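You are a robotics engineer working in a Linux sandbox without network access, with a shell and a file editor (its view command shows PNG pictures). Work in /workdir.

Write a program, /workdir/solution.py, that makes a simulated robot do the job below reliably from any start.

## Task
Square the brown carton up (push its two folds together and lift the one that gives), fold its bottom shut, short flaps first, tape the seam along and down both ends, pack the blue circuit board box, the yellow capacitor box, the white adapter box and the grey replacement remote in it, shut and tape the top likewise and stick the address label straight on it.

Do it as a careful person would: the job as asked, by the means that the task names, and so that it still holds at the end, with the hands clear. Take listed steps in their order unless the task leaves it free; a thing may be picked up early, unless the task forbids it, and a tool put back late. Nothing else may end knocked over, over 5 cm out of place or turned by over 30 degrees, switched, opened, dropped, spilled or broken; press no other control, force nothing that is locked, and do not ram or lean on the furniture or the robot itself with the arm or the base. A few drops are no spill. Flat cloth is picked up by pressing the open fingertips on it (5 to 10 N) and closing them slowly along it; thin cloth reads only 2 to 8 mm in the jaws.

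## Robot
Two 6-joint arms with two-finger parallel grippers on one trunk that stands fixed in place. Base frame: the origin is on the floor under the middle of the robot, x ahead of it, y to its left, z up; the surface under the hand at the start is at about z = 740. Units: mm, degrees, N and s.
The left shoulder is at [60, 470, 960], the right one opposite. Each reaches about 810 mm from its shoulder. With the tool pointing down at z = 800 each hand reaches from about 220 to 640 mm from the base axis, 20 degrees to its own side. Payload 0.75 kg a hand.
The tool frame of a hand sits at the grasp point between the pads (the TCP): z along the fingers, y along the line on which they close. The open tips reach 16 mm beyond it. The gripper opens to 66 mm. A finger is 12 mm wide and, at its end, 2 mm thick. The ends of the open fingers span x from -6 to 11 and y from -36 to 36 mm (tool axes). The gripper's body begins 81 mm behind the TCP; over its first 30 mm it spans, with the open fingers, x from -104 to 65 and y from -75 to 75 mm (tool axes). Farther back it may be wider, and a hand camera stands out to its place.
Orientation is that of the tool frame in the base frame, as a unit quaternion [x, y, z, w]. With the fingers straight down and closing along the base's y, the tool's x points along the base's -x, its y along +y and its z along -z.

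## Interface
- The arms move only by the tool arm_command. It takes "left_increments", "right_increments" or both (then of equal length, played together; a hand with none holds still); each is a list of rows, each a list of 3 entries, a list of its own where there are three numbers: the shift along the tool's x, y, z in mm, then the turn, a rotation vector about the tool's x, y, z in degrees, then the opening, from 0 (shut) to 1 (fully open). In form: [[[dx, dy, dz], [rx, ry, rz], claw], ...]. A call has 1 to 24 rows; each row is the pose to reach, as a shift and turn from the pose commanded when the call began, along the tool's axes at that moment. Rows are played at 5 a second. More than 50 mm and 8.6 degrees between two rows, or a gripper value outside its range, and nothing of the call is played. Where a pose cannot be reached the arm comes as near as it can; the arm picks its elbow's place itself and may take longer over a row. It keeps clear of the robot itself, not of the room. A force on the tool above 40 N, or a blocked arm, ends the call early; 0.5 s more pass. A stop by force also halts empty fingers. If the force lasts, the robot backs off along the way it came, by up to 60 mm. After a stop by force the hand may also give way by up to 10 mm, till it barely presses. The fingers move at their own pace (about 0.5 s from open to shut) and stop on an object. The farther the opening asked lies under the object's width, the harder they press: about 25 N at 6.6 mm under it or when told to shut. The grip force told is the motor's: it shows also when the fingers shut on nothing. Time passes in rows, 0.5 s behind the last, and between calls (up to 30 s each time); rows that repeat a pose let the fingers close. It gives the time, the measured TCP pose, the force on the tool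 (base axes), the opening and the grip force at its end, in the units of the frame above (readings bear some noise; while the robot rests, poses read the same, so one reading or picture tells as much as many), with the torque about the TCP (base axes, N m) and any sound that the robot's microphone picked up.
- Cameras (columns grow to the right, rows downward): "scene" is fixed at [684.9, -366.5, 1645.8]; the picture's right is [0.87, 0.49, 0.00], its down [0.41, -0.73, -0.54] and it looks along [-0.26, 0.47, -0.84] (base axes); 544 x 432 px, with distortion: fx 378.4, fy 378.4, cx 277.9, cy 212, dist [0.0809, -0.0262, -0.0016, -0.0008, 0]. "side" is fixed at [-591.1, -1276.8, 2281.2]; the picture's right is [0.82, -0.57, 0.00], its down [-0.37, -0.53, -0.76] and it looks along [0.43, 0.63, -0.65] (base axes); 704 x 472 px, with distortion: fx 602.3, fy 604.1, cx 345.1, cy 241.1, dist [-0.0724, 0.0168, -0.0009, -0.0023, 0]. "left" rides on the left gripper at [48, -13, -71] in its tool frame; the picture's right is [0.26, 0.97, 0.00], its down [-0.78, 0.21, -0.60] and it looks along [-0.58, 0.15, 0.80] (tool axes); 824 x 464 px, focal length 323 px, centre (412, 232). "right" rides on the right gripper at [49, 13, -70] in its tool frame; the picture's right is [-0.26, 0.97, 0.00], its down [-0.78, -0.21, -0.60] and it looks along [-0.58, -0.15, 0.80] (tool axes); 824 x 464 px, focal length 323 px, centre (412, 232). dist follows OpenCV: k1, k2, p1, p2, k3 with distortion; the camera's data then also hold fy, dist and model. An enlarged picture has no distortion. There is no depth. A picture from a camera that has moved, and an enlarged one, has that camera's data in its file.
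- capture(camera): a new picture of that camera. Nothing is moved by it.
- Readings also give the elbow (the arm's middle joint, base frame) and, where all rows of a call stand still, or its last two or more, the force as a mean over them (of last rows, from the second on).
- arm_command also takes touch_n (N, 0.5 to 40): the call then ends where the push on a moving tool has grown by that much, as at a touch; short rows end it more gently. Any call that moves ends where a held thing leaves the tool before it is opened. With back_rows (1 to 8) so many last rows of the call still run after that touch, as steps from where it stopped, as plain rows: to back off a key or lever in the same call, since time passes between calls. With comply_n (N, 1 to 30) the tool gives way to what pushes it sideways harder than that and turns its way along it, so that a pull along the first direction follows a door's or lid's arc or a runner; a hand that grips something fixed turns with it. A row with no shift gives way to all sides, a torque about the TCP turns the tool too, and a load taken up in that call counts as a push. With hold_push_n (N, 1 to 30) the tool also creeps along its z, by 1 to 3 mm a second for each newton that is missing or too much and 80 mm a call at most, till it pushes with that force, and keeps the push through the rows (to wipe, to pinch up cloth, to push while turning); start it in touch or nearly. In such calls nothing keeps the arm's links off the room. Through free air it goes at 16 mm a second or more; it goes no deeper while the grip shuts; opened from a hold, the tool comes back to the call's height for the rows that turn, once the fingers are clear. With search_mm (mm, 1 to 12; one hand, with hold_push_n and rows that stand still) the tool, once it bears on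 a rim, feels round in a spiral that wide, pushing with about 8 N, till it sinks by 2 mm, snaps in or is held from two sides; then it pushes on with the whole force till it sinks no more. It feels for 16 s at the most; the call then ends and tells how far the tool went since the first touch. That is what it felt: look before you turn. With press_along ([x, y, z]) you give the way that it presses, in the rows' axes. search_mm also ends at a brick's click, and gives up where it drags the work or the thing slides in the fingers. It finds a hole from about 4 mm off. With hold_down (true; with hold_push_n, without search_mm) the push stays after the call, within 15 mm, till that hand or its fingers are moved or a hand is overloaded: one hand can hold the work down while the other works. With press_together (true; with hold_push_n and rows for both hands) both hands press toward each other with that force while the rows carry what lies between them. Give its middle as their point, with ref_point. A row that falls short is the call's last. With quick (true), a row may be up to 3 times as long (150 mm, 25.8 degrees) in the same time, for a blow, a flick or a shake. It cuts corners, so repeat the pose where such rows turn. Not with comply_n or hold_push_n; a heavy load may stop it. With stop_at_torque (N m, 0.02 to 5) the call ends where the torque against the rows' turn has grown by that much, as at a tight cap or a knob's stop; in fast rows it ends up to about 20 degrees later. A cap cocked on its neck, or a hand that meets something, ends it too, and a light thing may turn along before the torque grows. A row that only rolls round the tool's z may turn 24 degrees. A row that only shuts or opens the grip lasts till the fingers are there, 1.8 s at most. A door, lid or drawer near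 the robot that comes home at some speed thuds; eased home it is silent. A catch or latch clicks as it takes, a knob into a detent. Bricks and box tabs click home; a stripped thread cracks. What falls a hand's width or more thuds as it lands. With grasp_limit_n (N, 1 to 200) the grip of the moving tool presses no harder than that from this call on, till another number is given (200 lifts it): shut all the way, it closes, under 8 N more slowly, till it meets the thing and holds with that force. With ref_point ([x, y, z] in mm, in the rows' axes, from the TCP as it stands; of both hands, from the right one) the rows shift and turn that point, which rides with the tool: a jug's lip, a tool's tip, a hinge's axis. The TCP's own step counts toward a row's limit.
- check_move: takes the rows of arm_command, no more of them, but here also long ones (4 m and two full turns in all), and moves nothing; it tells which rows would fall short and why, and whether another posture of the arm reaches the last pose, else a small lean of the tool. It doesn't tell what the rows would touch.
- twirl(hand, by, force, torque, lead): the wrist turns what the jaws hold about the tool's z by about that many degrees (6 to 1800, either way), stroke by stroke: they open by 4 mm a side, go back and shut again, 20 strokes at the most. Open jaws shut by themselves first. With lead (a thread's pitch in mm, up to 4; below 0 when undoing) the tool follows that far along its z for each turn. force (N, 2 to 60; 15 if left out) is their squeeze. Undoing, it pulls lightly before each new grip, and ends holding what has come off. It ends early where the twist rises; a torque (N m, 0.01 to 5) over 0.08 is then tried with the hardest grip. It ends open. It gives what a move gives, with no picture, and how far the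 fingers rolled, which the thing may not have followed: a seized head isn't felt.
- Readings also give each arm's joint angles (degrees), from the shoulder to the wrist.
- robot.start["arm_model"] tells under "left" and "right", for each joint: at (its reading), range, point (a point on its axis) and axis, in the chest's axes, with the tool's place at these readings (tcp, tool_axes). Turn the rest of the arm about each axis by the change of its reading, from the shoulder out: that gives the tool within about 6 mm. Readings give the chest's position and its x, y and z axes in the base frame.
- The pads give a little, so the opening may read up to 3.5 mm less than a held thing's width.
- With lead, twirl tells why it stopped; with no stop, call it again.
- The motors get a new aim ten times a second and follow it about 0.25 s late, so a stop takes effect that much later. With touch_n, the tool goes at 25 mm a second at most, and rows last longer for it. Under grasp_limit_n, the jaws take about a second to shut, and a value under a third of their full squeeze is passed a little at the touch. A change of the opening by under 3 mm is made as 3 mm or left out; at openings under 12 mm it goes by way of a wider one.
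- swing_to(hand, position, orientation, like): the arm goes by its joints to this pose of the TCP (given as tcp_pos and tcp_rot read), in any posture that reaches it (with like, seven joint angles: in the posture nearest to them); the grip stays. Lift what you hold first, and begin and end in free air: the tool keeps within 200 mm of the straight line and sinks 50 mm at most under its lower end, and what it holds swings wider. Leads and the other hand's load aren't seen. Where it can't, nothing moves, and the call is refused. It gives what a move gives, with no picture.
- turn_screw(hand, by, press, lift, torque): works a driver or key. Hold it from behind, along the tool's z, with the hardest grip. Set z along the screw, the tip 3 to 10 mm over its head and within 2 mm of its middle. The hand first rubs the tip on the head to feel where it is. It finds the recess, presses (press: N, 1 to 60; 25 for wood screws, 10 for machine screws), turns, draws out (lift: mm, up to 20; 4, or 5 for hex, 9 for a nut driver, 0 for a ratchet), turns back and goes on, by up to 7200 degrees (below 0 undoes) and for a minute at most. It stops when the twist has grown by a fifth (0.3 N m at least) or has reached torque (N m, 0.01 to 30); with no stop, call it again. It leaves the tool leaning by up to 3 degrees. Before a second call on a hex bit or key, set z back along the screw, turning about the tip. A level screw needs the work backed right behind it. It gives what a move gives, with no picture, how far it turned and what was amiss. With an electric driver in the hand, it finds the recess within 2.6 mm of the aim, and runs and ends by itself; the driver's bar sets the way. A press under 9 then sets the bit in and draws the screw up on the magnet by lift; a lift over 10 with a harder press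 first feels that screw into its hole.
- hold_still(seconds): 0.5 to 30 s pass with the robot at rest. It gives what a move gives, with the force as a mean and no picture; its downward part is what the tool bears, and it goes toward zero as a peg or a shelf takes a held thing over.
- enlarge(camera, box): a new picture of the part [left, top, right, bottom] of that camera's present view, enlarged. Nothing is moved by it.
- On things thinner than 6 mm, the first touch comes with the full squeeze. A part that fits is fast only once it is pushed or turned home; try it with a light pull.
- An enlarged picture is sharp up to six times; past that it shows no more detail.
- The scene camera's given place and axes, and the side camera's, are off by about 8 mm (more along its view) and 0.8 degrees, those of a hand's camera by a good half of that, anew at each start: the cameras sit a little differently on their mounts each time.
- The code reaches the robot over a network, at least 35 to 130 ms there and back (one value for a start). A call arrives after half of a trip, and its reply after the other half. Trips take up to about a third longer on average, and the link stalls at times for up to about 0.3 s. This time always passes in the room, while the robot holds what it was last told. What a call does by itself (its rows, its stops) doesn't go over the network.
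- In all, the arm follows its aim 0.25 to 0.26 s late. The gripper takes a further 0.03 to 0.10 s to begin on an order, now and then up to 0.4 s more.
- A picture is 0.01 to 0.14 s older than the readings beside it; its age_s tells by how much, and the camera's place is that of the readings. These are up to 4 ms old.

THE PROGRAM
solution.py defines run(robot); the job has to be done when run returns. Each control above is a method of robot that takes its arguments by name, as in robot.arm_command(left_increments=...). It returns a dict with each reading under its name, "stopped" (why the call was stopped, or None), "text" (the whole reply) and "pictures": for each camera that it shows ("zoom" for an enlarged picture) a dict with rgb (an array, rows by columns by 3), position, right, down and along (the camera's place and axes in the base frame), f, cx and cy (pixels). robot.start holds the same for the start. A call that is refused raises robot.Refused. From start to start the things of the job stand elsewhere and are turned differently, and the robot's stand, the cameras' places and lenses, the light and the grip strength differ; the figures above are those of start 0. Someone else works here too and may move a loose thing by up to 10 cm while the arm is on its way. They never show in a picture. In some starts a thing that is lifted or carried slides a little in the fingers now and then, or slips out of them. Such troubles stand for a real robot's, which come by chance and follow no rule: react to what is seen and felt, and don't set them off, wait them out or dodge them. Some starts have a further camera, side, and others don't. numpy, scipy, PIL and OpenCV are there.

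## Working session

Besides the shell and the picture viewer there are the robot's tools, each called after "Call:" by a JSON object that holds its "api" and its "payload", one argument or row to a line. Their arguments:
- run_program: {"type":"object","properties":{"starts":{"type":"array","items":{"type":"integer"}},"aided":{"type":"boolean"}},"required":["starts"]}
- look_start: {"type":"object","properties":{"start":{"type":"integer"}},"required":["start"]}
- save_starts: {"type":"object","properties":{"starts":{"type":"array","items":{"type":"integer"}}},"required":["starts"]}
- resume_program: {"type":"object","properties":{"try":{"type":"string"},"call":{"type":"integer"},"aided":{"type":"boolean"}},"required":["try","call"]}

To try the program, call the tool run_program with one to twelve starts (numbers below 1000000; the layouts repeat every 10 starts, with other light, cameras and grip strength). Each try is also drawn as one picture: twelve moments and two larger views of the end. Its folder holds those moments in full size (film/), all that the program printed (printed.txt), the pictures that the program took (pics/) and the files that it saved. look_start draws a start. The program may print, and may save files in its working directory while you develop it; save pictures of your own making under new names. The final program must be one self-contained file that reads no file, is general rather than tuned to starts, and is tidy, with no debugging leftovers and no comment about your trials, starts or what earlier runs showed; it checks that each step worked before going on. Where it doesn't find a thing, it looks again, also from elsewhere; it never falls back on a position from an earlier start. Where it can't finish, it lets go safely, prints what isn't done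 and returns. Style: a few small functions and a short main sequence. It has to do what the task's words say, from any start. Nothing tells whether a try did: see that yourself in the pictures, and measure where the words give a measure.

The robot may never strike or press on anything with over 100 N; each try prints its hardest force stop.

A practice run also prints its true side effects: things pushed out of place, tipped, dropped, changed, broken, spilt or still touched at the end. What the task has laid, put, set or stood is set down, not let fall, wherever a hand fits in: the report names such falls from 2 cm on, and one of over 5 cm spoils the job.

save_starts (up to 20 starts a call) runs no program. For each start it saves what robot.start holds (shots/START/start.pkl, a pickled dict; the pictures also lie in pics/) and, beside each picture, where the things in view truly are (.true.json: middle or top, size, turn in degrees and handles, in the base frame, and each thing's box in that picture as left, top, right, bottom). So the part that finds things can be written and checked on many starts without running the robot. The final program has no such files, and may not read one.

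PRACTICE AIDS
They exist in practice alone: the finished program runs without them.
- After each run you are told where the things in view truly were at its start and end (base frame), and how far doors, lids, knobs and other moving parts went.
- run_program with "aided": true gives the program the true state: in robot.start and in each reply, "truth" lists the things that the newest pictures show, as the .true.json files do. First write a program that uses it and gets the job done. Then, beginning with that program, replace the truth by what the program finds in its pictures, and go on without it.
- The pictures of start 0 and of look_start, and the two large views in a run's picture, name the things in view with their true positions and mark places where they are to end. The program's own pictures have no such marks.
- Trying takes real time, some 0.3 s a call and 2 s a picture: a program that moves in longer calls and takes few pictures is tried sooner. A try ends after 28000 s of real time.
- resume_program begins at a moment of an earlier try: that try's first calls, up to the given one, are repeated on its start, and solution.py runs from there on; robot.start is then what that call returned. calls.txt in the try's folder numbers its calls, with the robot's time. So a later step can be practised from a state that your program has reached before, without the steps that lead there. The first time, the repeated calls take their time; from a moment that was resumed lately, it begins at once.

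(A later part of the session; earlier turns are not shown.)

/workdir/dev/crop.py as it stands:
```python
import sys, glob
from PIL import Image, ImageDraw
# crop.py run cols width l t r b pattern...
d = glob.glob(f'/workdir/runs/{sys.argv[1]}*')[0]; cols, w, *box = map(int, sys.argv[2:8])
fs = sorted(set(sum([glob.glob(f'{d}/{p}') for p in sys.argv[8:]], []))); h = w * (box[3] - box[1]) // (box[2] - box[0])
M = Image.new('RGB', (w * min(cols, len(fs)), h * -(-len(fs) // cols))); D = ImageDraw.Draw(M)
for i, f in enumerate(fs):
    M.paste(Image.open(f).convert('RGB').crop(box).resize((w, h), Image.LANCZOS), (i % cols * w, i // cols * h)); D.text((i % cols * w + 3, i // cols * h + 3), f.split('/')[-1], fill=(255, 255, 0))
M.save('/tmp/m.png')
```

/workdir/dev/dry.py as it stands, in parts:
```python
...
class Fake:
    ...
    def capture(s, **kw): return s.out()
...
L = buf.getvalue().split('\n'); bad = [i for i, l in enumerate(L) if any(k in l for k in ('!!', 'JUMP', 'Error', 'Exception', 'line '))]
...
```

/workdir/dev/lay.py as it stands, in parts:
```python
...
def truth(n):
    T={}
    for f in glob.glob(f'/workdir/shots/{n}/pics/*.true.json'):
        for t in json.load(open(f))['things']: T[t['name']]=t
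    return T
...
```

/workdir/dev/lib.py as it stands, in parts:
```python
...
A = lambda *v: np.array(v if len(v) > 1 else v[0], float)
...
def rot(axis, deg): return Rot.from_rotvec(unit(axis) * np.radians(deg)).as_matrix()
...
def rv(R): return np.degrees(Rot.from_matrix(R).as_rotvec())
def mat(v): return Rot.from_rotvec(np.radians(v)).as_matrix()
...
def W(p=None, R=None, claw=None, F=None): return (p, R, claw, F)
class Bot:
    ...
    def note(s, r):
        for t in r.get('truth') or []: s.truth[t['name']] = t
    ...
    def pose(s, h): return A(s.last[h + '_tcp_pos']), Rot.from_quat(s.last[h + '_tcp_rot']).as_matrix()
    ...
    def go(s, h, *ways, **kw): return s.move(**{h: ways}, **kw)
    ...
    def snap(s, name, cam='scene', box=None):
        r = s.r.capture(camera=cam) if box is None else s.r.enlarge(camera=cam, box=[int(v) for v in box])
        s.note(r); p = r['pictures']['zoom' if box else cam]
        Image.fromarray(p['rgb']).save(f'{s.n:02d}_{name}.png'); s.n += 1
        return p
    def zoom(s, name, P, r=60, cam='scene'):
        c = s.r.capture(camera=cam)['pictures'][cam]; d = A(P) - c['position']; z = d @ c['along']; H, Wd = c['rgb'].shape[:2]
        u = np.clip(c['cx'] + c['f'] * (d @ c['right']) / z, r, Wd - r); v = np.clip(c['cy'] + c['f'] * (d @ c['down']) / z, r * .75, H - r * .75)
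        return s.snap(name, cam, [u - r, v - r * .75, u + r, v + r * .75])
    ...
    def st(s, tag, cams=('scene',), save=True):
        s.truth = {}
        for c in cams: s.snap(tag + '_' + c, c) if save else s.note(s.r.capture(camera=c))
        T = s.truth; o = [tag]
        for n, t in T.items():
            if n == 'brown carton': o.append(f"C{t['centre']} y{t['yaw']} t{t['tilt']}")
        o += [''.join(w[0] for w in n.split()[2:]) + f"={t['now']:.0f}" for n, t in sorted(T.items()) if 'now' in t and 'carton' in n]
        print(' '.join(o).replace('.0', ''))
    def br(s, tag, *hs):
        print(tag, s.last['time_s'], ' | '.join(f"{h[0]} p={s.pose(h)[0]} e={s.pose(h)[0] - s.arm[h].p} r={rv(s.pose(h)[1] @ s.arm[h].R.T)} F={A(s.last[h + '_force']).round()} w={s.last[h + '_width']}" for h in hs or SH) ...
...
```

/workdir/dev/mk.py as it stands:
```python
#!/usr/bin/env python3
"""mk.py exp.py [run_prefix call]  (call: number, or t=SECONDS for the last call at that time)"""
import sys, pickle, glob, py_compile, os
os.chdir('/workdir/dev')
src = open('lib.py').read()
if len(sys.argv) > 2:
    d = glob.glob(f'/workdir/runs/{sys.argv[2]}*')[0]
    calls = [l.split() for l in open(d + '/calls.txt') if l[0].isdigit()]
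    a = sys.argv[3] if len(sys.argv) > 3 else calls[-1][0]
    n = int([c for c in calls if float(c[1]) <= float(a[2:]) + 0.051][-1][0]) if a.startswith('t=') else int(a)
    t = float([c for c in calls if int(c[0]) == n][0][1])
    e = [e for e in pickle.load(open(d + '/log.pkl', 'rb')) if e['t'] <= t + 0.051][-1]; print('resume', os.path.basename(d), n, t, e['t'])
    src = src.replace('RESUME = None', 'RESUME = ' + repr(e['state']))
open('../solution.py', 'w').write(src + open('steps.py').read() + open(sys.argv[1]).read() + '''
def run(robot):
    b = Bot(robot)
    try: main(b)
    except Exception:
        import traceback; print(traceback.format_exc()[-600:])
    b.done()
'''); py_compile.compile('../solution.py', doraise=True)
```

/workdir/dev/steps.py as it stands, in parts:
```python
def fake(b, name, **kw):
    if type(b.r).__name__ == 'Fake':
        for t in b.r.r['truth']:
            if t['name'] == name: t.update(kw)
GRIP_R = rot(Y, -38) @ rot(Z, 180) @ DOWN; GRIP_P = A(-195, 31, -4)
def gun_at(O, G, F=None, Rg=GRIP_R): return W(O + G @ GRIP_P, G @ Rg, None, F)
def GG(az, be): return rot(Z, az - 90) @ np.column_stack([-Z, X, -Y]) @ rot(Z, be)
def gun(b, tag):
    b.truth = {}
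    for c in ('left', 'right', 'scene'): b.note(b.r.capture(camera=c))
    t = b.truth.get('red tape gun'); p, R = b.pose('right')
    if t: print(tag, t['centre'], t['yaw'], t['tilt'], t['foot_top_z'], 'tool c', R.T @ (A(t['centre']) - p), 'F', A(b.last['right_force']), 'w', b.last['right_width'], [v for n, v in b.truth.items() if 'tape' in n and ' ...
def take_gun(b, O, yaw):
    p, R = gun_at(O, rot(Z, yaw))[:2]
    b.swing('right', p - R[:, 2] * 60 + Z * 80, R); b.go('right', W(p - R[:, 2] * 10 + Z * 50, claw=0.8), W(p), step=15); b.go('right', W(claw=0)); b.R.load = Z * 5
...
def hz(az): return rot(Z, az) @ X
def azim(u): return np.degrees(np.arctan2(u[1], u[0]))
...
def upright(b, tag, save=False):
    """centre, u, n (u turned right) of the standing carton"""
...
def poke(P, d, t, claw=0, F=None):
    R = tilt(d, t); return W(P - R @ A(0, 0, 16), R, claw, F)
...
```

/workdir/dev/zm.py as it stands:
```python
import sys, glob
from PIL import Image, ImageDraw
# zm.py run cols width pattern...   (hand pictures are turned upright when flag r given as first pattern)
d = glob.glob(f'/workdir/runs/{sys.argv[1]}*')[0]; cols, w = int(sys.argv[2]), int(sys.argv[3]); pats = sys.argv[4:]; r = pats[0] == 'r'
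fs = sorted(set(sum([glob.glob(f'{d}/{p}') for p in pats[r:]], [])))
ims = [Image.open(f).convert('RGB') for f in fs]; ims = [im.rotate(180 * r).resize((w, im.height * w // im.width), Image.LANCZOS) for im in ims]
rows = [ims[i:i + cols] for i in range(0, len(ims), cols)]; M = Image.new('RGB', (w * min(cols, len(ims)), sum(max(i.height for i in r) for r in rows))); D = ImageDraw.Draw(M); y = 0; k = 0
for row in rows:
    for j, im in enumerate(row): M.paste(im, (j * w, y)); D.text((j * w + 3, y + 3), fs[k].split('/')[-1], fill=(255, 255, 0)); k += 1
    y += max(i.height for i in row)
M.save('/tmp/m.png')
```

View /tmp/m.png

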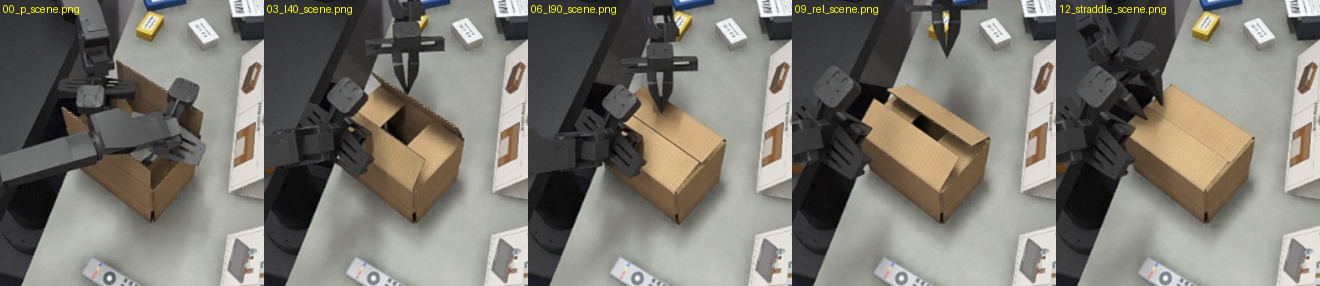

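```bash
cd /workdir/dev
python3 - <<'E'
s=open('steps.py').read()
s=s.replace("GRIP_R = rot(Y, -38)","GRIP_R = rot(Y, -54)")
s+='''
def gun_true(b):
    b.truth = {}
    for c in ('left', 'right', 'scene'): b.note(b.r.capture(camera=c))
    return b.truth['red tape gun']
def fetch_gun(b):
    fake(b, 'red tape gun', centre=[15, -158, 862], yaw=21)
    b.go('right', W(b.R.p + A(-40, -90, 60))); t = gun_true(b); G = rot(Z, t['yaw']); O = A(t['centre']) - G @ A(-141.5, 50.5, 0)
    take_gun(b, O, t['yaw']); b.go('right', gun_at(O + Z * 30, G), step=8); b.go('right', gun_at(O + Z * 120, G), step=20); gun(b, 'lift')
    p0 = b.R.p; p1 = A(330, -330, 1080)
    b.go('right', *[W(p0 + (p1 - p0) * k + Z * 60 * np.sin(k * np.pi), rot(Z, t['yaw'] + (-115 - t['yaw']) * k) @ rot(Y, 54 * min(1, 2 * k)) @ GRIP_R) for k in np.linspace(0, 1, 11)[1:]])
'''
open('steps.py','w').write(s)
E
cat > e9.py <<'E'
def main(b):
    fake(b, 'brown carton left wall', centre=A(416, -52, 866) + 110 * hz(155)); fake(b, 'brown carton right wall', centre=A(416, -52, 866) - 110 * hz(155))
    fetch_gun(b); c, u, n = upright(b, 'u'); G = GG(azim(n), 5); O = c - u * 150 + Z * 875
    b.go('right', gun_at(O - n * 130 + Z * 20, G), gun_at(O, G)); gun(b, 'hang'); print(b.truth['red tape gun'], O + G @ A(-141.5, 50.5, 0))
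    b.zoom('hang', O, 40); b.snap('hang', 'right'); b.zoom('hang', O + Z * 50, 60, 'side')
E
./mk.py e9.py 033 && ./dry.py 3
```

```text
resume 033_start3 169 359.7 359.4
  !! call 9 right to [ 564.2 -116.7 1094. ] reach 581 j5min 63 margin 38 q [ 30.  32.  45.  18.  69. -39.]
dry done 9 calls 17.8 s
```

Call:
{"api": "resume_program", "payload": {
  "try": "033_start3",
  "call": 169,
  "aided": true
}}

```text
start 3: the program ran to its end; ended at 361 s after 4 calls; force stops 0; side effects: so carton back bottom is still touched; so carton front bottom is still touched; so gun is still touched; picture: runs/034_start3/film.png
truly, at the start (base frame, mm): brown carton middle [421.0, 206.0, 742.0], turned -83.0 degrees; blue circuit board box middle [353.0, 543.0, 753.0], turned 30.0 degrees; brown carton inside top [376.0, 201.0, 818.0], turned -83.0 degrees; yellow capacitor box middle [340.0, 414.0, 755.0], turned -103.0 degrees; white adapter box middle [496.0, 416.0, 757.0], turned -49.0 degrees; grey replacement remote middle [451.0, -303.0, 749.0], turned -15.0 degrees; address label middle [614.0, 496.0, 815.0], turned -73.0 degrees; brown carton back bottom flap middle [350.0, 47.0, 751.0], turned to 0.0 degrees (shut 90.0, open 0.0); brown carton back wall middle [438.0, 58.0, 751.0], turned to 178.0 degrees (shut 90.0, open 0.0); brown carton right wall middle [442.0, 23.0, 744.0], turned to 2.0 degrees (shut 90.0, open 0.0); brown carton front bottom flap middle [332.0, 196.0, 742.0], turned to 0.0 degrees (shut 90.0, open 0.0); brown carton left bottom flap middle [332.0, 231.0, 748.0], turned to 0.0 degrees (shut 90.0, open 0.0); red tape gun middle [466.0, -152.0, 769.0], turned 0.0 degrees; brown carton back top flap middle [526.0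, 68.0, 751.0], turned to 0.0 degrees (shut 90.0, open 0.0); brown carton left wall middle [417.0, 241.0, 748.0], turned to 2.0 degrees (shut 90.0, open 0.0); brown carton front top flap middle [509.0, 217.0, 742.0], turned to 0.0 degrees (shut 90.0, open 0.0)
truly, at the end (base frame, mm): brown carton middle [383.0, -121.0, 866.0], turned -25.0 degrees; blue circuit board box middle [353.0, 543.0, 753.0], turned 30.0 degrees; brown carton inside top [415.0, -51.0, 911.0], turned -25.0 degrees; yellow capacitor box middle [340.0, 414.0, 755.0], turned -103.0 degrees; white adapter box middle [496.0, 416.0, 757.0], turned -49.0 degrees; grey replacement remote middle [451.0, -303.0, 749.0], turned -15.0 degrees; address label middle [614.0, 496.0, 815.0], turned -73.0 degrees; brown carton left bottom flap middle [349.0, -23.0, 913.0], turned to 90.1 degrees (shut 90.0, open 0.0); brown carton left wall middle [315.0, -6.0, 866.0], turned to 88.2 degrees (shut 90.0, open 0.0); brown carton front bottom flap middle [399.0, -87.0, 918.0], turned to 88.5 degrees (shut 90.0, open 0.0); brown carton back bottom flap middle [435.0, -18.0, 917.0], turned to 90.3 degrees (shut 90.0, open 0.0); brown carton back wall middle [450.0, 17.0, 866.0], turned to 91.8 degrees (shut 90.0, open 0.0); brown carton left top flap middle [315.0, -6.0, 781.0], turned to -0.0 degrees (shut 90.0, open 0.0); brown carton right bottom flap middle [484.0, -82.0, 913.0], turned to 90.0 degrees (shut 90.0, open 0.0); brown carton front top flap middle [383.0, -121.0, 778.0], turned to 0.7 degrees (shut 90.0, open 0.0); brown carton back top flap middle [450.0, 16.0, 778.0], turned to 1.2 degrees (shut 90.0, open 0.0)
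truly, parts that move: brown carton back bottom flap turns from 90 (shut) to 0 (open) degrees: 0 at the start, -0.7 to 90.3 on the way, 90.3 at the end; brown carton back wall turns from 90 (shut) to 0 (open) degrees: 178 at the start, 89.8 to 178 on the way, 91.8 at the end; brown carton right wall turns from 90 (shut) to 0 (open) degrees: 2 at the start, 2 to 90.2 on the way, 88.4 at the end; brown carton front bottom flap turns from 90 (shut) to 0 (open) degrees: 0 at the start, 0 to 90.3 on the way, 88.5 at the end; brown carton left bottom flap turns from 90 (shut) to 0 (open) degrees: 0 at the start, 0 to 142.8 on the way, 90.1 at the end; brown carton back top flap turns from 90 (shut) to 0 (open) degrees: 0 at the start, -3.5 to 1.2 on the way, 1.2 at the end; brown carton left wall turns from 90 (shut) to 0 (open) degrees: 2 at the start, 2 to 90.2 on the way, 88.2 at the end; brown carton front top flap turns from 90 (shut) to 0 (open) degrees: 0 at the start, -0.1 to 5.2 on the way, 0.7 at the end
:
  File "solution.py", line 332, in run
    try: main(b)
         ~~~~^^^
  File "solution.py", line 326, in main
    fetch_gun(b); c, u, n = upright(b, 'u'); G = GG(azim(n), 5); O = c - u * 150 + Z * 875
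    ~~~~~~~~~^^^
  File "solution.py", line 320, in fetch_gun
    b.go('right', W(b.R.p + A(-40, -90, 60))); t = gun_true(b); G = rot(Z, t['yaw']); O = A(t['centre']) - G @ A(-141.5, 50.5, 0)
                                                   ~~~~~~~~^^^
  File "solution.py", line 317, in gun_true
    return b.truth['red tape gun']
           ~~~~~~~^^^^^^^^^^^^^^^^
KeyError: 'red tape gun'
```

```bash
cd /workdir/dev; python3 zm.py 034 3 440 '*_hang.png'
```

```text
Traceback (most recent call last):
AttributeError: '_idat' object has no attribute 'fileno'

During handling of the above exception, another exception occurred:

Traceback (most recent call last):
  File "/workdir/dev/zm.py", line 11, in <module>
    M.save('/tmp/m.png')
    ~~~~~~^^^^^^^^^^^^^^
ValueError: cannot write empty image
```

View /tmp/m.png

```bash
cd /workdir/dev; sed -i "s/t = gun_true(b); G = rot/t = dict(centre=[15, -158, 862], yaw=21); G = rot/" steps.py; sed -i "s/^M.save/if fs: M.save/" crop.py zm.py; ./mk.py e9.py 033 && ./dry.py 3
```

```text
resume 033_start3 169 359.7 359.4
  !! call 9 right to [ 564.2 -116.7 1094. ] reach 581 j5min 63 margin 38 q [ 30.  32.  45.  18.  69. -39.]
dry done 9 calls 17.8 s
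```

Call:
{"api": "resume_program", "payload": {
  "try": "033_start3",
  "call": 169,
  "aided": true
}}

```text
start 3: the program ran to its end; ended at 382 s after 23 calls; force stops 0; side effects: so carton back bottom is still touched; so carton front bottom is still touched; so gun is still touched; picture: runs/035_start3/film.png
truly, at the start (base frame, mm): brown carton middle [421.0, 206.0, 742.0], turned -83.0 degrees; blue circuit board box middle [353.0, 543.0, 753.0], turned 30.0 degrees; brown carton inside top [376.0, 201.0, 818.0], turned -83.0 degrees; yellow capacitor box middle [340.0, 414.0, 755.0], turned -103.0 degrees; white adapter box middle [496.0, 416.0, 757.0], turned -49.0 degrees; grey replacement remote middle [451.0, -303.0, 749.0], turned -15.0 degrees; address label middle [614.0, 496.0, 815.0], turned -73.0 degrees; brown carton back bottom flap middle [350.0, 47.0, 751.0], turned to 0.0 degrees (shut 90.0, open 0.0); brown carton back wall middle [438.0, 58.0, 751.0], turned to 178.0 degrees (shut 90.0, open 0.0); brown carton right wall middle [442.0, 23.0, 744.0], turned to 2.0 degrees (shut 90.0, open 0.0); brown carton front bottom flap middle [332.0, 196.0, 742.0], turned to 0.0 degrees (shut 90.0, open 0.0); brown carton left bottom flap middle [332.0, 231.0, 748.0], turned to 0.0 degrees (shut 90.0, open 0.0); red tape gun middle [466.0, -152.0, 769.0], turned 0.0 degrees; brown carton back top flap middle [526.0, 68.0, 751.0], turned to 0.0 degrees (shut 90.0, open 0.0); brown carton left wall middle [417.0, 241.0, 748.0], turned to 2.0 degrees (shut 90.0, open 0.0); brown carton front top flap middle [509.0, 217.0, 742.0], turned to 0.0 degrees (shut 90.0, open 0.0)
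truly, at the end (base frame, mm): brown carton middle [383.0, -121.0, 866.0], turned -25.0 degrees; blue circuit board box middle [353.0, 543.0, 753.0], turned 30.0 degrees; brown carton inside top [415.0, -51.0, 911.0], turned -25.0 degrees; yellow capacitor box middle [340.0, 414.0, 755.0], turned -103.0 degrees; white adapter box middle [496.0, 416.0, 757.0], turned -49.0 degrees; grey replacement remote middle [451.0, -303.0, 749.0], turned -15.0 degrees; address label middle [614.0, 496.0, 815.0], turned -73.0 degrees; brown carton left bottom flap middle [349.0, -22.0, 913.0], turned to 90.1 degrees (shut 90.0, open 0.0); brown carton left wall middle [315.0, -5.0, 866.0], turned to 88.2 degrees (shut 90.0, open 0.0); red tape gun middle [585.0, -128.0, 1026.0], turned 50.0 degrees; brown carton front bottom flap middle [399.0, -86.0, 918.0], turned to 88.5 degrees (shut 90.0, open 0.0); brown carton back bottom flap middle [435.0, -18.0, 917.0], turned to 90.3 degrees (shut 90.0, open 0.0); brown carton back wall middle [451.0, 17.0, 866.0], turned to 91.8 degrees (shut 90.0, open 0.0); brown carton left top flap middle [315.0, -5.0, 781.0], turned to -0.0 degrees (shut 90.0, open 0.0); brown carton right bottom flap middle [484.0, -81.0, 913.0], turned to 90.0 degrees (shut 90.0, open 0.0); brown carton front top flap middle [383.0, -121.0, 778.0], turned to 0.4 degrees (shut 90.0, open 0.0)
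truly, parts that move: brown carton back bottom flap turns from 90 (shut) to 0 (open) degrees: 0 at the start, 0 to 90.3 on the way, 90.3 at the end; brown carton back wall turns from 90 (shut) to 0 (open) degrees: 178 at the start, 91.7 to 178 on the way, 91.8 at the end; brown carton right wall turns from 90 (shut) to 0 (open) degrees: 2 at the start, 2 to 88.3 on the way, 88.2 at the end; brown carton front bottom flap turns from 90 (shut) to 0 (open) degrees: 0 at the start, 0 to 88.5 on the way, 88.5 at the end; brown carton left bottom flap turns from 90 (shut) to 0 (open) degrees: 0 at the start, 0 to 90.1 on the way, 90.1 at the end; brown carton back top flap turns from 90 (shut) to 0 (open) degrees: 0 at the start, 0 to 0 on the way, 0 at the end; brown carton left wall turns from 90 (shut) to 0 (open) degrees: 2 at the start, 2 to 88.3 on the way, 88.2 at the end; brown carton front top flap turns from 90 (shut) to 0 (open) degrees: 0 at the start, 0 to 0.7 on the way, 0.4 at the end
lift [21.0, -166.0, 970.0] 18.0 10 [914.0, 1026.0] tool c [ 22.4 -10.3  54.5] F [ 0.1  0.2 -9.3] w 21.6 []
u C[383, -121, 866] y-25 t90 bbf=90 bw=92 fbf=88 ftf=0 lbf=90 ltf=-0 lw=88 rbf=90
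hang [585.0, -128.0, 1026.0] 50.0 99 [868.0, 1184.0] tool c [ 33.8 -15.6  47.9] F [-14.4  -8.9 -11.5] w 21.6 []
{'name': 'red tape gun', 'centre': [585.0, -128.0, 1026.0], 'size': [307.0, 125.0, 58.0], 'yaw': 50.0, 'tilt': 99, 'foot_top_z': [868.0, 1184.0], 'handles': [[560.0, -132.0, 1118.0]]} [ 587.4 -131.4 1020.4]
```

```bash
cd /workdir/dev; python3 zm.py 035 3 440 '*_hang.png'
```

```text
(no output)
```

View /tmp/m.png

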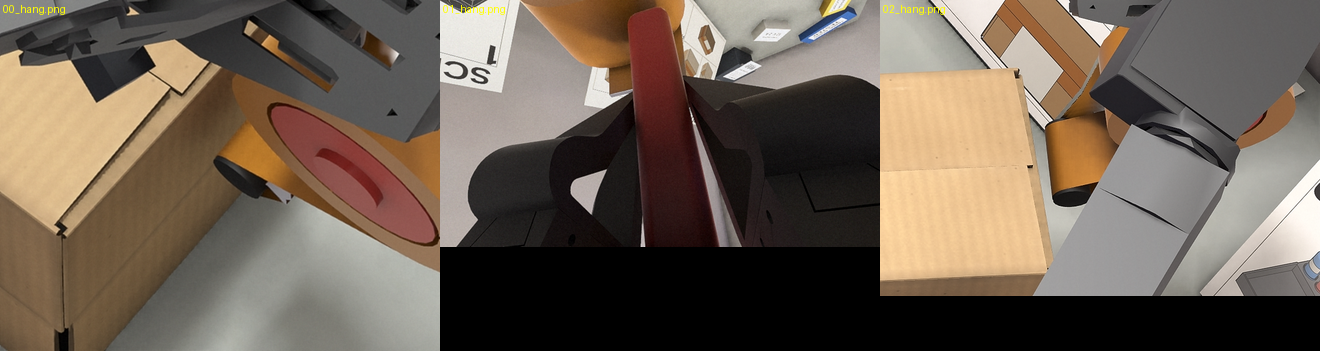

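```bash
cd /workdir/dev; cat >> steps.py <<'E'
def gun_pose(b, G0):
    from scipy.optimize import least_squares
    t = gun_true(b); c = A(t['centre']); h = A(t['handles'][0]) - c
    def res(v):
        G = mat(v) @ G0; x = G[:, 0]; e = hz(t['yaw'])
        return [*(G @ A(-93.6, -17.5, 0) - h), 2 * (np.degrees(np.arccos(G[2, 2])) - t['tilt']), (x[0] * e[1] - x[1] * e[0]) * 200, 0.3 * (v @ G0[:, 0])]
    G = mat(least_squares(res, np.zeros(3)).x) @ G0
    return c - G @ A(-141.5, 50.5, 0), G
def regrip(b, G0):
    if type(b.r).__name__ == 'Fake': b.mem.setdefault('grip', (rot(Y, -9) @ GRIP_R, GRIP_P)); return
    O, G = gun_pose(b, G0); p, R = b.pose('right'); b.mem['grip'] = (G.T @ R, G.T @ (p - O)); print('grip', rv(G.T @ R @ GRIP_R.T), G.T @ (p - O))
def gat(b, O, G, F=None): Rg, pg = b.mem['grip']; return W(O + G @ pg, G @ Rg, None, F)
E
cat > e9.py <<'E'
def main(b):
    fake(b, 'brown carton left wall', centre=A(416, -52, 866) + 110 * hz(155)); fake(b, 'brown carton right wall', centre=A(416, -52, 866) - 110 * hz(155))
    c, u, n = upright(b, 'u'); az = azim(n); regrip(b, GG(az, 5)); names = set(b.truth)
    def show(tag, P, G):
        if type(b.r).__name__ == 'Fake': return
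        O, Gt = gun_pose(b, G); print(tag, 'roller', A((O - c) @ u, (O - c) @ n, O[2]), 'rot', A(u, n, Z) @ rv(Gt @ G.T), 'F', A(u, n, Z) @ A(b.last['right_force']), [(k, v) for k, v in b.truth.items() if 'tape' in k and 'gun' not in k]); b.st(tag, save=False)
        b.zoom(tag, P, 45)
    G = GG(az, 10); P = lambda s, z: c + u * s + Z * z
    b.go('right', gat(b, P(-140, 875), G), step=10); regrip(b, G); b.go('right', gat(b, P(-135, 872), G), step=10); show('near', P(-120, 890), G)
    b.go('right', gat(b, P(-124, 872), G, u * 6), step=3); b.go('right', W(), W(), W()); show('press', P(-120, 890), G)
    b.go('right', gat(b, P(-124, 918), G, u * 6), step=4); show('top', P(-120, 890), G)
    G2 = GG(az, 20)
    b.go('right', gat(b, P(-121, 927), G, u * 4 - Z * 4), gat(b, P(-112, 932), G, -Z * 8), gat(b, P(-40, 932), G2, -Z * 8 + u * 3), step=4); show('along', P(-90, 900), G2)
E
./mk.py e9.py 035 && ./dry.py 3
```

```text
resume 035_start3 192 382.3 381.3
  !! call 1 right to [ 539.8 -105.8 1093.5] reach 586 j5min 71 margin 37 q [ 36.  33.  40.   5.  76. -32.]
  !! call 2 right to [ 531.6 -106.5 1107.4] reach 582 j5min 74 margin 40 q [ 36.  30.  44.   5.  74. -32.]
  !! call 3 right to [ 511.9  -90.8 1106.9] reach 581 j5min 73 margin 41 q [ 38.  28.  47.   5.  73. -31.]
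  !! call 4 right to [ 511.9  -90.8 1106.9] reach 577 j5min 73 margin 42 q [ 38.  28.  47.   5.  73. -31.]
  !! call 5 right to [ 513.6  -89.2 1136.4] reach 601 j5min 74 margin 23 q [ 38.  36.  25.   5.  88. -29.]
  !! call 6 right to [ 443.2  -65.4 1145.5] reach 605 j5min 76 margin 16 q [ 49.  21.  50.  -7.  76. -21.]
dry done 7 calls 15.4 s
```

```bash
cd /workdir/dev; python3 - <<'E'
s=open('e9.py').read()
a=s.index("    b.go('right', gat(b, P(-124, 918)")
s=s[:a]+'''    G = GG(az, 25); b.go('right', gat(b, P(-124, 895), GG(az, 13), u * 6), gat(b, P(-124, 918), G, u * 6), step=4, turn=2); show('top', P(-120, 890), G)
    G2 = GG(az, 28)
    b.go('right', gat(b, P(-121, 927), G, u * 4 - Z * 4), gat(b, P(-112, 932), G2, -Z * 8), gat(b, P(-50, 932), G2, -Z * 8 + u * 3), step=4); show('along', P(-90, 900), G2)
'''
open('e9.py','w').write(s)
E
./mk.py e9.py 035 && ./dry.py 3
```

```text
resume 035_start3 192 382.3 381.3
  !! call 1 right to [ 539.8 -105.8 1093.5] reach 586 j5min 71 margin 37 q [ 36.  33.  40.   5.  76. -32.]
  !! call 2 right to [ 531.6 -106.5 1107.4] reach 582 j5min 74 margin 40 q [ 36.  30.  44.   5.  74. -32.]
  !! call 3 right to [ 511.9  -90.8 1106.9] reach 581 j5min 73 margin 41 q [ 38.  28.  47.   5.  73. -31.]
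  !! call 4 right to [ 511.9  -90.8 1106.9] reach 577 j5min 73 margin 42 q [ 38.  28.  47.   5.  73. -31.]
  !! call 5 right to [ 465.4  -72.9 1142.4] reach 581 j5min 67 margin 42 q [ 49.  19.  57. -13.  67. -22.]
dry done 6 calls 14.2 s
```

Call:
{"api": "resume_program", "payload": {
  "try": "035_start3",
  "call": 192,
  "aided": true
}}

```text
start 3: the program ran to its end; ended at 400 s after 39 calls; force stops 0; side effects: so carton back bottom is still touched; so gun is still touched; picture: runs/036_start3/film.png
truly, at the start (base frame, mm): brown carton middle [421.0, 206.0, 742.0], turned -83.0 degrees; blue circuit board box middle [353.0, 543.0, 753.0], turned 30.0 degrees; brown carton inside top [376.0, 201.0, 818.0], turned -83.0 degrees; yellow capacitor box middle [340.0, 414.0, 755.0], turned -103.0 degrees; white adapter box middle [496.0, 416.0, 757.0], turned -49.0 degrees; grey replacement remote middle [451.0, -303.0, 749.0], turned -15.0 degrees; address label middle [614.0, 496.0, 815.0], turned -73.0 degrees; brown carton back bottom flap middle [350.0, 47.0, 751.0], turned to 0.0 degrees (shut 90.0, open 0.0); brown carton back wall middle [438.0, 58.0, 751.0], turned to 178.0 degrees (shut 90.0, open 0.0); brown carton right wall middle [442.0, 23.0, 744.0], turned to 2.0 degrees (shut 90.0, open 0.0); brown carton front bottom flap middle [332.0, 196.0, 742.0], turned to 0.0 degrees (shut 90.0, open 0.0); brown carton left bottom flap middle [332.0, 231.0, 748.0], turned to 0.0 degrees (shut 90.0, open 0.0); red tape gun middle [466.0, -152.0, 769.0], turned 0.0 degrees; brown carton back top flap middle [526.0, 68.0, 751.0], turned to 0.0 degrees (shut 90.0, open 0.0); brown carton left wall middle [417.0, 241.0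, 748.0], turned to 2.0 degrees (shut 90.0, open 0.0); brown carton front top flap middle [509.0, 217.0, 742.0], turned to 0.0 degrees (shut 90.0, open 0.0)
truly, at the end (base frame, mm): brown carton middle [383.0, -121.0, 866.0], turned -25.0 degrees; blue circuit board box middle [353.0, 543.0, 753.0], turned 30.0 degrees; brown carton inside top [415.0, -51.0, 911.0], turned -25.0 degrees; yellow capacitor box middle [340.0, 414.0, 755.0], turned -103.0 degrees; white adapter box middle [496.0, 416.0, 757.0], turned -49.0 degrees; grey replacement remote middle [451.0, -303.0, 749.0], turned -15.0 degrees; address label middle [614.0, 496.0, 815.0], turned -73.0 degrees; brown carton left bottom flap middle [349.0, -22.0, 913.0], turned to 90.2 degrees (shut 90.0, open 0.0); brown carton left wall middle [315.0, -5.0, 866.0], turned to 88.2 degrees (shut 90.0, open 0.0); red tape gun middle [435.0, -60.0, 1079.0], turned -28.0 degrees; brown carton front bottom flap middle [399.0, -86.0, 917.0], turned to 89.9 degrees (shut 90.0, open 0.0); brown carton back bottom flap middle [435.0, -17.0, 917.0], turned to 90.3 degrees (shut 90.0, open 0.0); brown carton back wall middle [451.0, 17.0, 866.0], turned to 91.8 degrees (shut 90.0, open 0.0); brown carton left top flap middle [315.0, -5.0, 781.0], turned to -0.0 degrees (shut 90.0, open 0.0); brown carton right bottom flap middle [484.0, -81.0, 913.0], turned to 90.0 degrees (shut 90.0, open 0.0); brown carton front top flap middle [383.0, -120.0, 778.0], turned to 0.2 degrees (shut 90.0, open 0.0)
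truly, parts that move: brown carton back bottom flap turns from 90 (shut) to 0 (open) degrees: 0 at the start, 0 to 90.3 on the way, 90.3 at the end; brown carton back wall turns from 90 (shut) to 0 (open) degrees: 178 at the start, 91.7 to 178 on the way, 91.8 at the end; brown carton right wall turns from 90 (shut) to 0 (open) degrees: 2 at the start, 2 to 88.3 on the way, 88.2 at the end; brown carton front bottom flap turns from 90 (shut) to 0 (open) degrees: 0 at the start, 0 to 89.9 on the way, 89.9 at the end; brown carton left bottom flap turns from 90 (shut) to 0 (open) degrees: 0 at the start, 0 to 90.2 on the way, 90.2 at the end; brown carton back top flap turns from 90 (shut) to 0 (open) degrees: 0 at the start, 0 to 0 on the way, 0 at the end; brown carton left wall turns from 90 (shut) to 0 (open) degrees: 2 at the start, 2 to 88.3 on the way, 88.2 at the end; brown carton front top flap turns from 90 (shut) to 0 (open) degrees: 0 at the start, 0 to 0.7 on the way, 0.2 at the end
u C[383, -121, 866] y-25 t90 bbf=90 bw=92 fbf=88 ftf=0 lbf=90 ltf=-0 lw=88 rbf=90
grip [-0.4 -8.9  2.9] [-198.9   31.9   -8.6]
grip [-2.4 -8.8  3. ] [-202.1   32.9   -8.7]
near roller [-130.2   -0.1  883.3] rot [-0.1  0.8  2.2] F [-5.1  9.7 -1.3] []
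near C[383, -121, 866] y-25 t90 bbf=90 bw=92 fbf=88 ftf=0 lbf=90 ltf=-0 lw=88 rbf=90
press roller [-123.9    2.4  878.4] rot [ 0.2 -1.   0.7] F [-12.2  17.3   2.5] []
press C[383, -121, 866] y-25 t90 bbf=90 bw=92 fbf=88 ftf=0 lbf=90 ltf=-0 lw=88 rbf=90
top roller [-118.2    2.   924.5] rot [ 0.9 -0.4  1.9] F [-8.1 16.2  4.7] []
top C[383, -121, 866] y-25 t90 bbf=90 bw=92 fbf=89 ftf=0 lbf=90 ltf=-0 lw=88 rbf=90
along roller [-41.5  -5.3 930.4] rot [1.9 0.2 0.5] F [-1.  14.4  5.8] []
along C[383, -121, 866] y-25 t90 bbf=90 bw=92 fbf=90 ftf=0 lbf=90 ltf=-0 lw=88 rbf=90
```

```bash
cd /workdir/dev; python3 zm.py 036 4 330 '0*.png'
```

```text
(no output)
```

View /tmp/m.png

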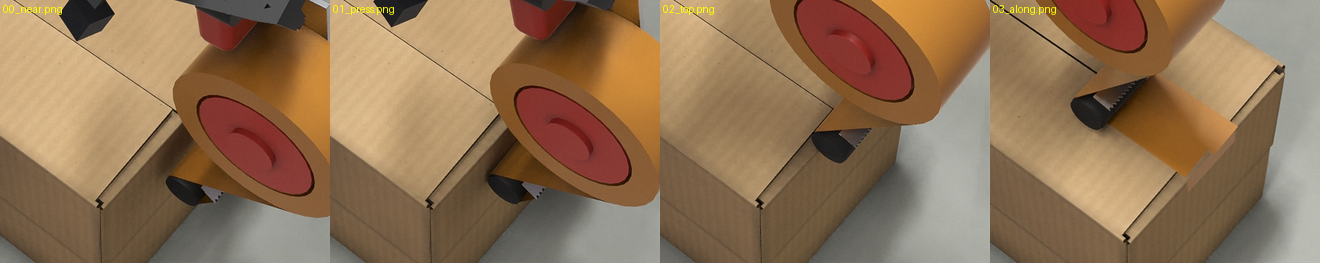

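View /workdir/runs/036_start3/03_along.png

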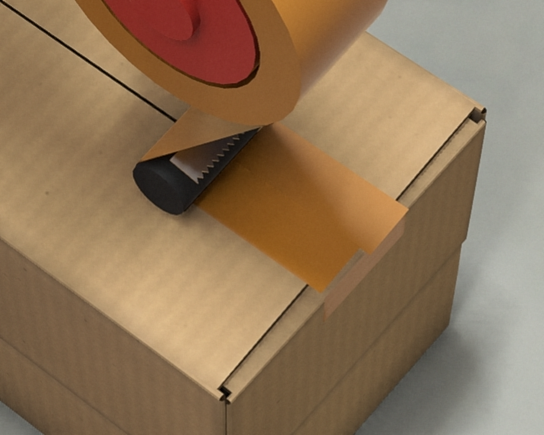

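```bash
cd /workdir/dev
python3 -c "
from PIL import Image
print(Image.open('/workdir/runs/036_start3/film.png').size)"; ls ../runs/036_start3/pics | tail -5
```

```text
(1280, 1000)
264_scene.png
265_scene.json
265_scene.png
266_zoom.json
266_zoom.png
```

```bash
cd /workdir/dev; cat >> steps.py <<'E'
def shower(b, c, u, n):
    def show(tag, P, G, cam='scene', r=45):
        if type(b.r).__name__ == 'Fake': return
        O, Gt = gun_pose(b, G); print(tag, 'roller', A((O - c) @ u, (O - c) @ n, O[2]), 'rot', A(u, n, Z) @ rv(Gt @ G.T), 'F', A(u, n, Z) @ A(b.last['right_force'])); b.st(tag, save=False)
        if P is not None: b.zoom(tag, P, r, cam)
    return show
E
cat > e9.py <<'E'
def main(b):
    c, u = A(416, -51.5, 0), hz(155); n = np.cross(u, Z); az = 65; show = shower(b, c, u, n); P = lambda s, z: c + u * s + Z * z
    if type(b.r).__name__ == 'Fake': regrip(b, 0)
    G = GG(az, 28); regrip(b, G)
    b.go('right', gat(b, P(-42, 932), G, -Z * 15))
    b.go('left', W(b.L.p + Z * 30), W(b.L.p + Z * 70 + n * 120)); show('off', None, G)
    b.go('right', gat(b, P(25, 932), GG(az, 35), -Z * 15 + u * 3), step=5); show('mid', None, GG(az, 35))
    Q = P(-30, 923) + n * 48; d = hz(270)
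    b.go('left', poke(Q + Z * 30 + n * 30, d, 45), poke(Q + Z * 15, d, 45)); b.go('left', poke(Q, d, 45, 0, -Z * 15), step=5); b.br('hold', 'left')
    G = GG(az, 55); b.go('right', gat(b, P(105, 932), G, -Z * 10 + u * 3), step=5, turn=2); show('edge', P(50, 920), G, r=70)
    G = GG(az, 60); b.go('right', gat(b, P(114, 932), G, -Z * 8), gat(b, P(122, 928), G, -Z * 5 - u * 4), gat(b, P(125, 918), G, -u * 5), gat(b, P(125, 865), G, -u * 5), step=4); show('down', P(110, 890), G, 'side', 40)
    for be in (45, 35, 25):
        G = GG(az, be); off = max(12, 25 * np.cos(np.radians(be)) - 11 * np.sin(np.radians(be)))
        b.go('right', gat(b, P(113 + off, 863), G, -u * 5), turn=2); show(f'b{be}', P(110, 890), G, 'side', 40)
    b.go('right', gat(b, P(113 + off + 5, 845), G), step=3); show('pull', P(110, 890), G, 'side', 40)
    b.go('right', gat(b, P(113 + off + 45, 860), GG(az, 35)), step=5); show('away', P(110, 890), G, 'side', 40); b.zoom('all', P(0, 900), 70)
E
./mk.py e9.py 036 && ./dry.py 3
```

```text
resume 036_start3 231 399.5 399.1

dry done 14 calls 32.4 s
```

Call:
{"api": "resume_program", "payload": {
  "try": "036_start3",
  "call": 231,
  "aided": true
}}

```text
start 3: the program ran to its end; ended at 442 s after 69 calls; force stops 0; side effects: so carton back bottom is still touched; so gun is still touched; picture: runs/037_start3/film.png
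truly, at the start (base frame, mm): brown carton middle [421.0, 206.0, 742.0], turned -83.0 degrees; blue circuit board box middle [353.0, 543.0, 753.0], turned 30.0 degrees; brown carton inside top [376.0, 201.0, 818.0], turned -83.0 degrees; yellow capacitor box middle [340.0, 414.0, 755.0], turned -103.0 degrees; white adapter box middle [496.0, 416.0, 757.0], turned -49.0 degrees; grey replacement remote middle [451.0, -303.0, 749.0], turned -15.0 degrees; address label middle [614.0, 496.0, 815.0], turned -73.0 degrees; brown carton back bottom flap middle [350.0, 47.0, 751.0], turned to 0.0 degrees (shut 90.0, open 0.0); brown carton back wall middle [438.0, 58.0, 751.0], turned to 178.0 degrees (shut 90.0, open 0.0); brown carton right wall middle [442.0, 23.0, 744.0], turned to 2.0 degrees (shut 90.0, open 0.0); brown carton front bottom flap middle [332.0, 196.0, 742.0], turned to 0.0 degrees (shut 90.0, open 0.0); brown carton left bottom flap middle [332.0, 231.0, 748.0], turned to 0.0 degrees (shut 90.0, open 0.0); red tape gun middle [466.0, -152.0, 769.0], turned 0.0 degrees; brown carton back top flap middle [526.0, 68.0, 751.0], turned to 0.0 degrees (shut 90.0, open 0.0); brown carton left wall middle [417.0, 241.0, 748.0], turned to 2.0 degrees (shut 90.0, open 0.0); brown carton front top flap middle [509.0, 217.0, 742.0], turned to 0.0 degrees (shut 90.0, open 0.0)
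truly, at the end (base frame, mm): brown carton middle [373.0, -143.0, 863.0], turned -25.0 degrees; blue circuit board box middle [353.0, 543.0, 753.0], turned 30.0 degrees; brown carton inside top [404.0, -73.0, 908.0], turned -25.0 degrees; yellow capacitor box middle [340.0, 414.0, 755.0], turned -103.0 degrees; white adapter box middle [496.0, 416.0, 757.0], turned -49.0 degrees; grey replacement remote middle [451.0, -303.0, 749.0], turned -15.0 degrees; address label middle [614.0, 496.0, 815.0], turned -73.0 degrees; brown carton back bottom flap middle [425.0, -40.0, 914.0], turned to 90.3 degrees (shut 90.0, open 0.0); brown carton back wall middle [441.0, -5.0, 864.0], turned to 91.8 degrees (shut 90.0, open 0.0); brown carton right bottom flap middle [474.0, -104.0, 910.0], turned to 90.1 degrees (shut 90.0, open 0.0); red tape gun middle [207.0, 28.0, 1006.0], turned -41.0 degrees; brown carton front bottom flap middle [388.0, -108.0, 914.0], turned to 90.2 degrees (shut 90.0, open 0.0); brown carton left bottom flap middle [339.0, -44.0, 910.0], turned to 90.2 degrees (shut 90.0, open 0.0); brown carton right wall middle [508.0, -120.0, 863.0], turned to 88.2 degrees (shut 90.0, open 0.0); brown carton back top flap middle [445.0, 5.0, 776.0], turned to -16.5 degrees (shut 90.0, open 0.0); brown carton left wall middle [305.0, -27.0, 863.0], turned to 88.2 degrees (shut 90.0, open 0.0)
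truly, parts that move: brown carton back bottom flap turns from 90 (shut) to 0 (open) degrees: 0 at the start, 0 to 90.4 on the way, 90.3 at the end; brown carton back wall turns from 90 (shut) to 0 (open) degrees: 178 at the start, 91.8 to 178 on the way, 91.8 at the end; brown carton right wall turns from 90 (shut) to 0 (open) degrees: 2 at the start, 2 to 88.2 on the way, 88.2 at the end; brown carton front bottom flap turns from 90 (shut) to 0 (open) degrees: 0 at the start, 0 to 90.2 on the way, 90.2 at the end; brown carton left bottom flap turns from 90 (shut) to 0 (open) degrees: 0 at the start, 0 to 90.7 on the way, 90.2 at the end; brown carton back top flap turns from 90 (shut) to 0 (open) degrees: 0 at the start, -16.5 to 1.9 on the way, -16.5 at the end; brown carton left wall turns from 90 (shut) to 0 (open) degrees: 2 at the start, 2 to 88.2 on the way, 88.2 at the end; brown carton front top flap turns from 90 (shut) to 0 (open) degrees: 0 at the start, 0 to 0.4 on the way, 0.2 at the end
grip [-2.1 -7.7  3.3] [-205.7   36.2   -8.4]
off roller [-42.4  -5.8 930.6] rot [ 1.9 -0.4  1.5] F [-0.5 10.8  7.7]
off C[383, -120, 866] y-25 t90 bbf=90 btf=2 bw=92 fbf=90 lbf=90 ltf=-0 lw=88 rbf=90
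mid roller [ 21.4 -10.2 931.3] rot [ 2.9 -2.6  0.8] F [-2.5 -1.7  5.4]
mid C[382, -122, 866] y-25 t90 bbf=90 btf=1 bw=92 fbf=90 lbf=90 ltf=-0 lw=88 rbf=90
hold 412.9 l p=[461.3 -10.9 933.7] e=[-2.2 -1.5 -0.6] r=[ 0.  -0.1 -0. ] F=[ 3. -3. 18.] w=0.0
edge roller [104.6 -13.  932.1] rot [ 4.9 -2.7  0.3] F [ -6.9 -11.6  -2.2]
edge C[382, -122, 866] y-25 t90 bbf=90 bw=92 fbf=90 lbf=90 lw=88 rbf=90 rtf=0 rw=88
down roller [ 91.7 -15.6 932.4] rot [ 10.8 -10.7   0.8] F [ 4.9  5.6 15.7]
down C[380, -126, 866] y-25 t90 bbf=90 bw=92 fbf=90 lbf=90 lw=88 rbf=90 rtf=0 rw=88
b45 roller [ 81.7 -19.1 931.8] rot [ 11.3 -10.2   4.9] F [ 6.8  8.5 14.9]
b45 C[379, -128, 866] y-25 t90 bbf=90 bw=92 fbf=90 lbf=90 lw=88 rbf=90 rtf=0 rw=88
b35 roller [ 78.3 -17.4 931.1] rot [  9.  -10.5   7.1] F [ 3.9  6.1 16.6]
b35 C[380, -128, 866] y-25 t90 bbf=90 bw=92 fbf=90 lbf=90 lw=88 rbf=90 rtf=0 rw=88
b25 roller [ 76. -12. 931.] rot [  5.1 -10.6   7.5] F [ 2.6  6.3 19.9]
b25 C[382, -123, 866] y-25 t90 bbf=90 bw=92 fbf=90 lbf=90 lw=88 rbf=90 rtf=0 rw=88
pull roller [ 75.3 -17.4 931.7] rot [ 11.6 -15.   15.6] F [ 0.8  3.1 27.2]
pull C[379, -129, 866] y-25 t90 bbf=90 bw=92 fbf=90 lbf=91 lw=88 rbf=91 rtf=0 rw=88
away roller [200.4 -37.5 859. ] rot [ 8.  -3.4 -1.5] F [ -7.2 -11.7  -8.5]
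away C[373, -143, 863] y-25 t90 bbf=90 btf=-16 bw=92 fbf=90 lbf=90 lw=88 rbf=90 rw=88
```

```bash
cd /workdir/dev; python3 zm.py 037 4 330 '0*.png'
```

```text
(no output)
```

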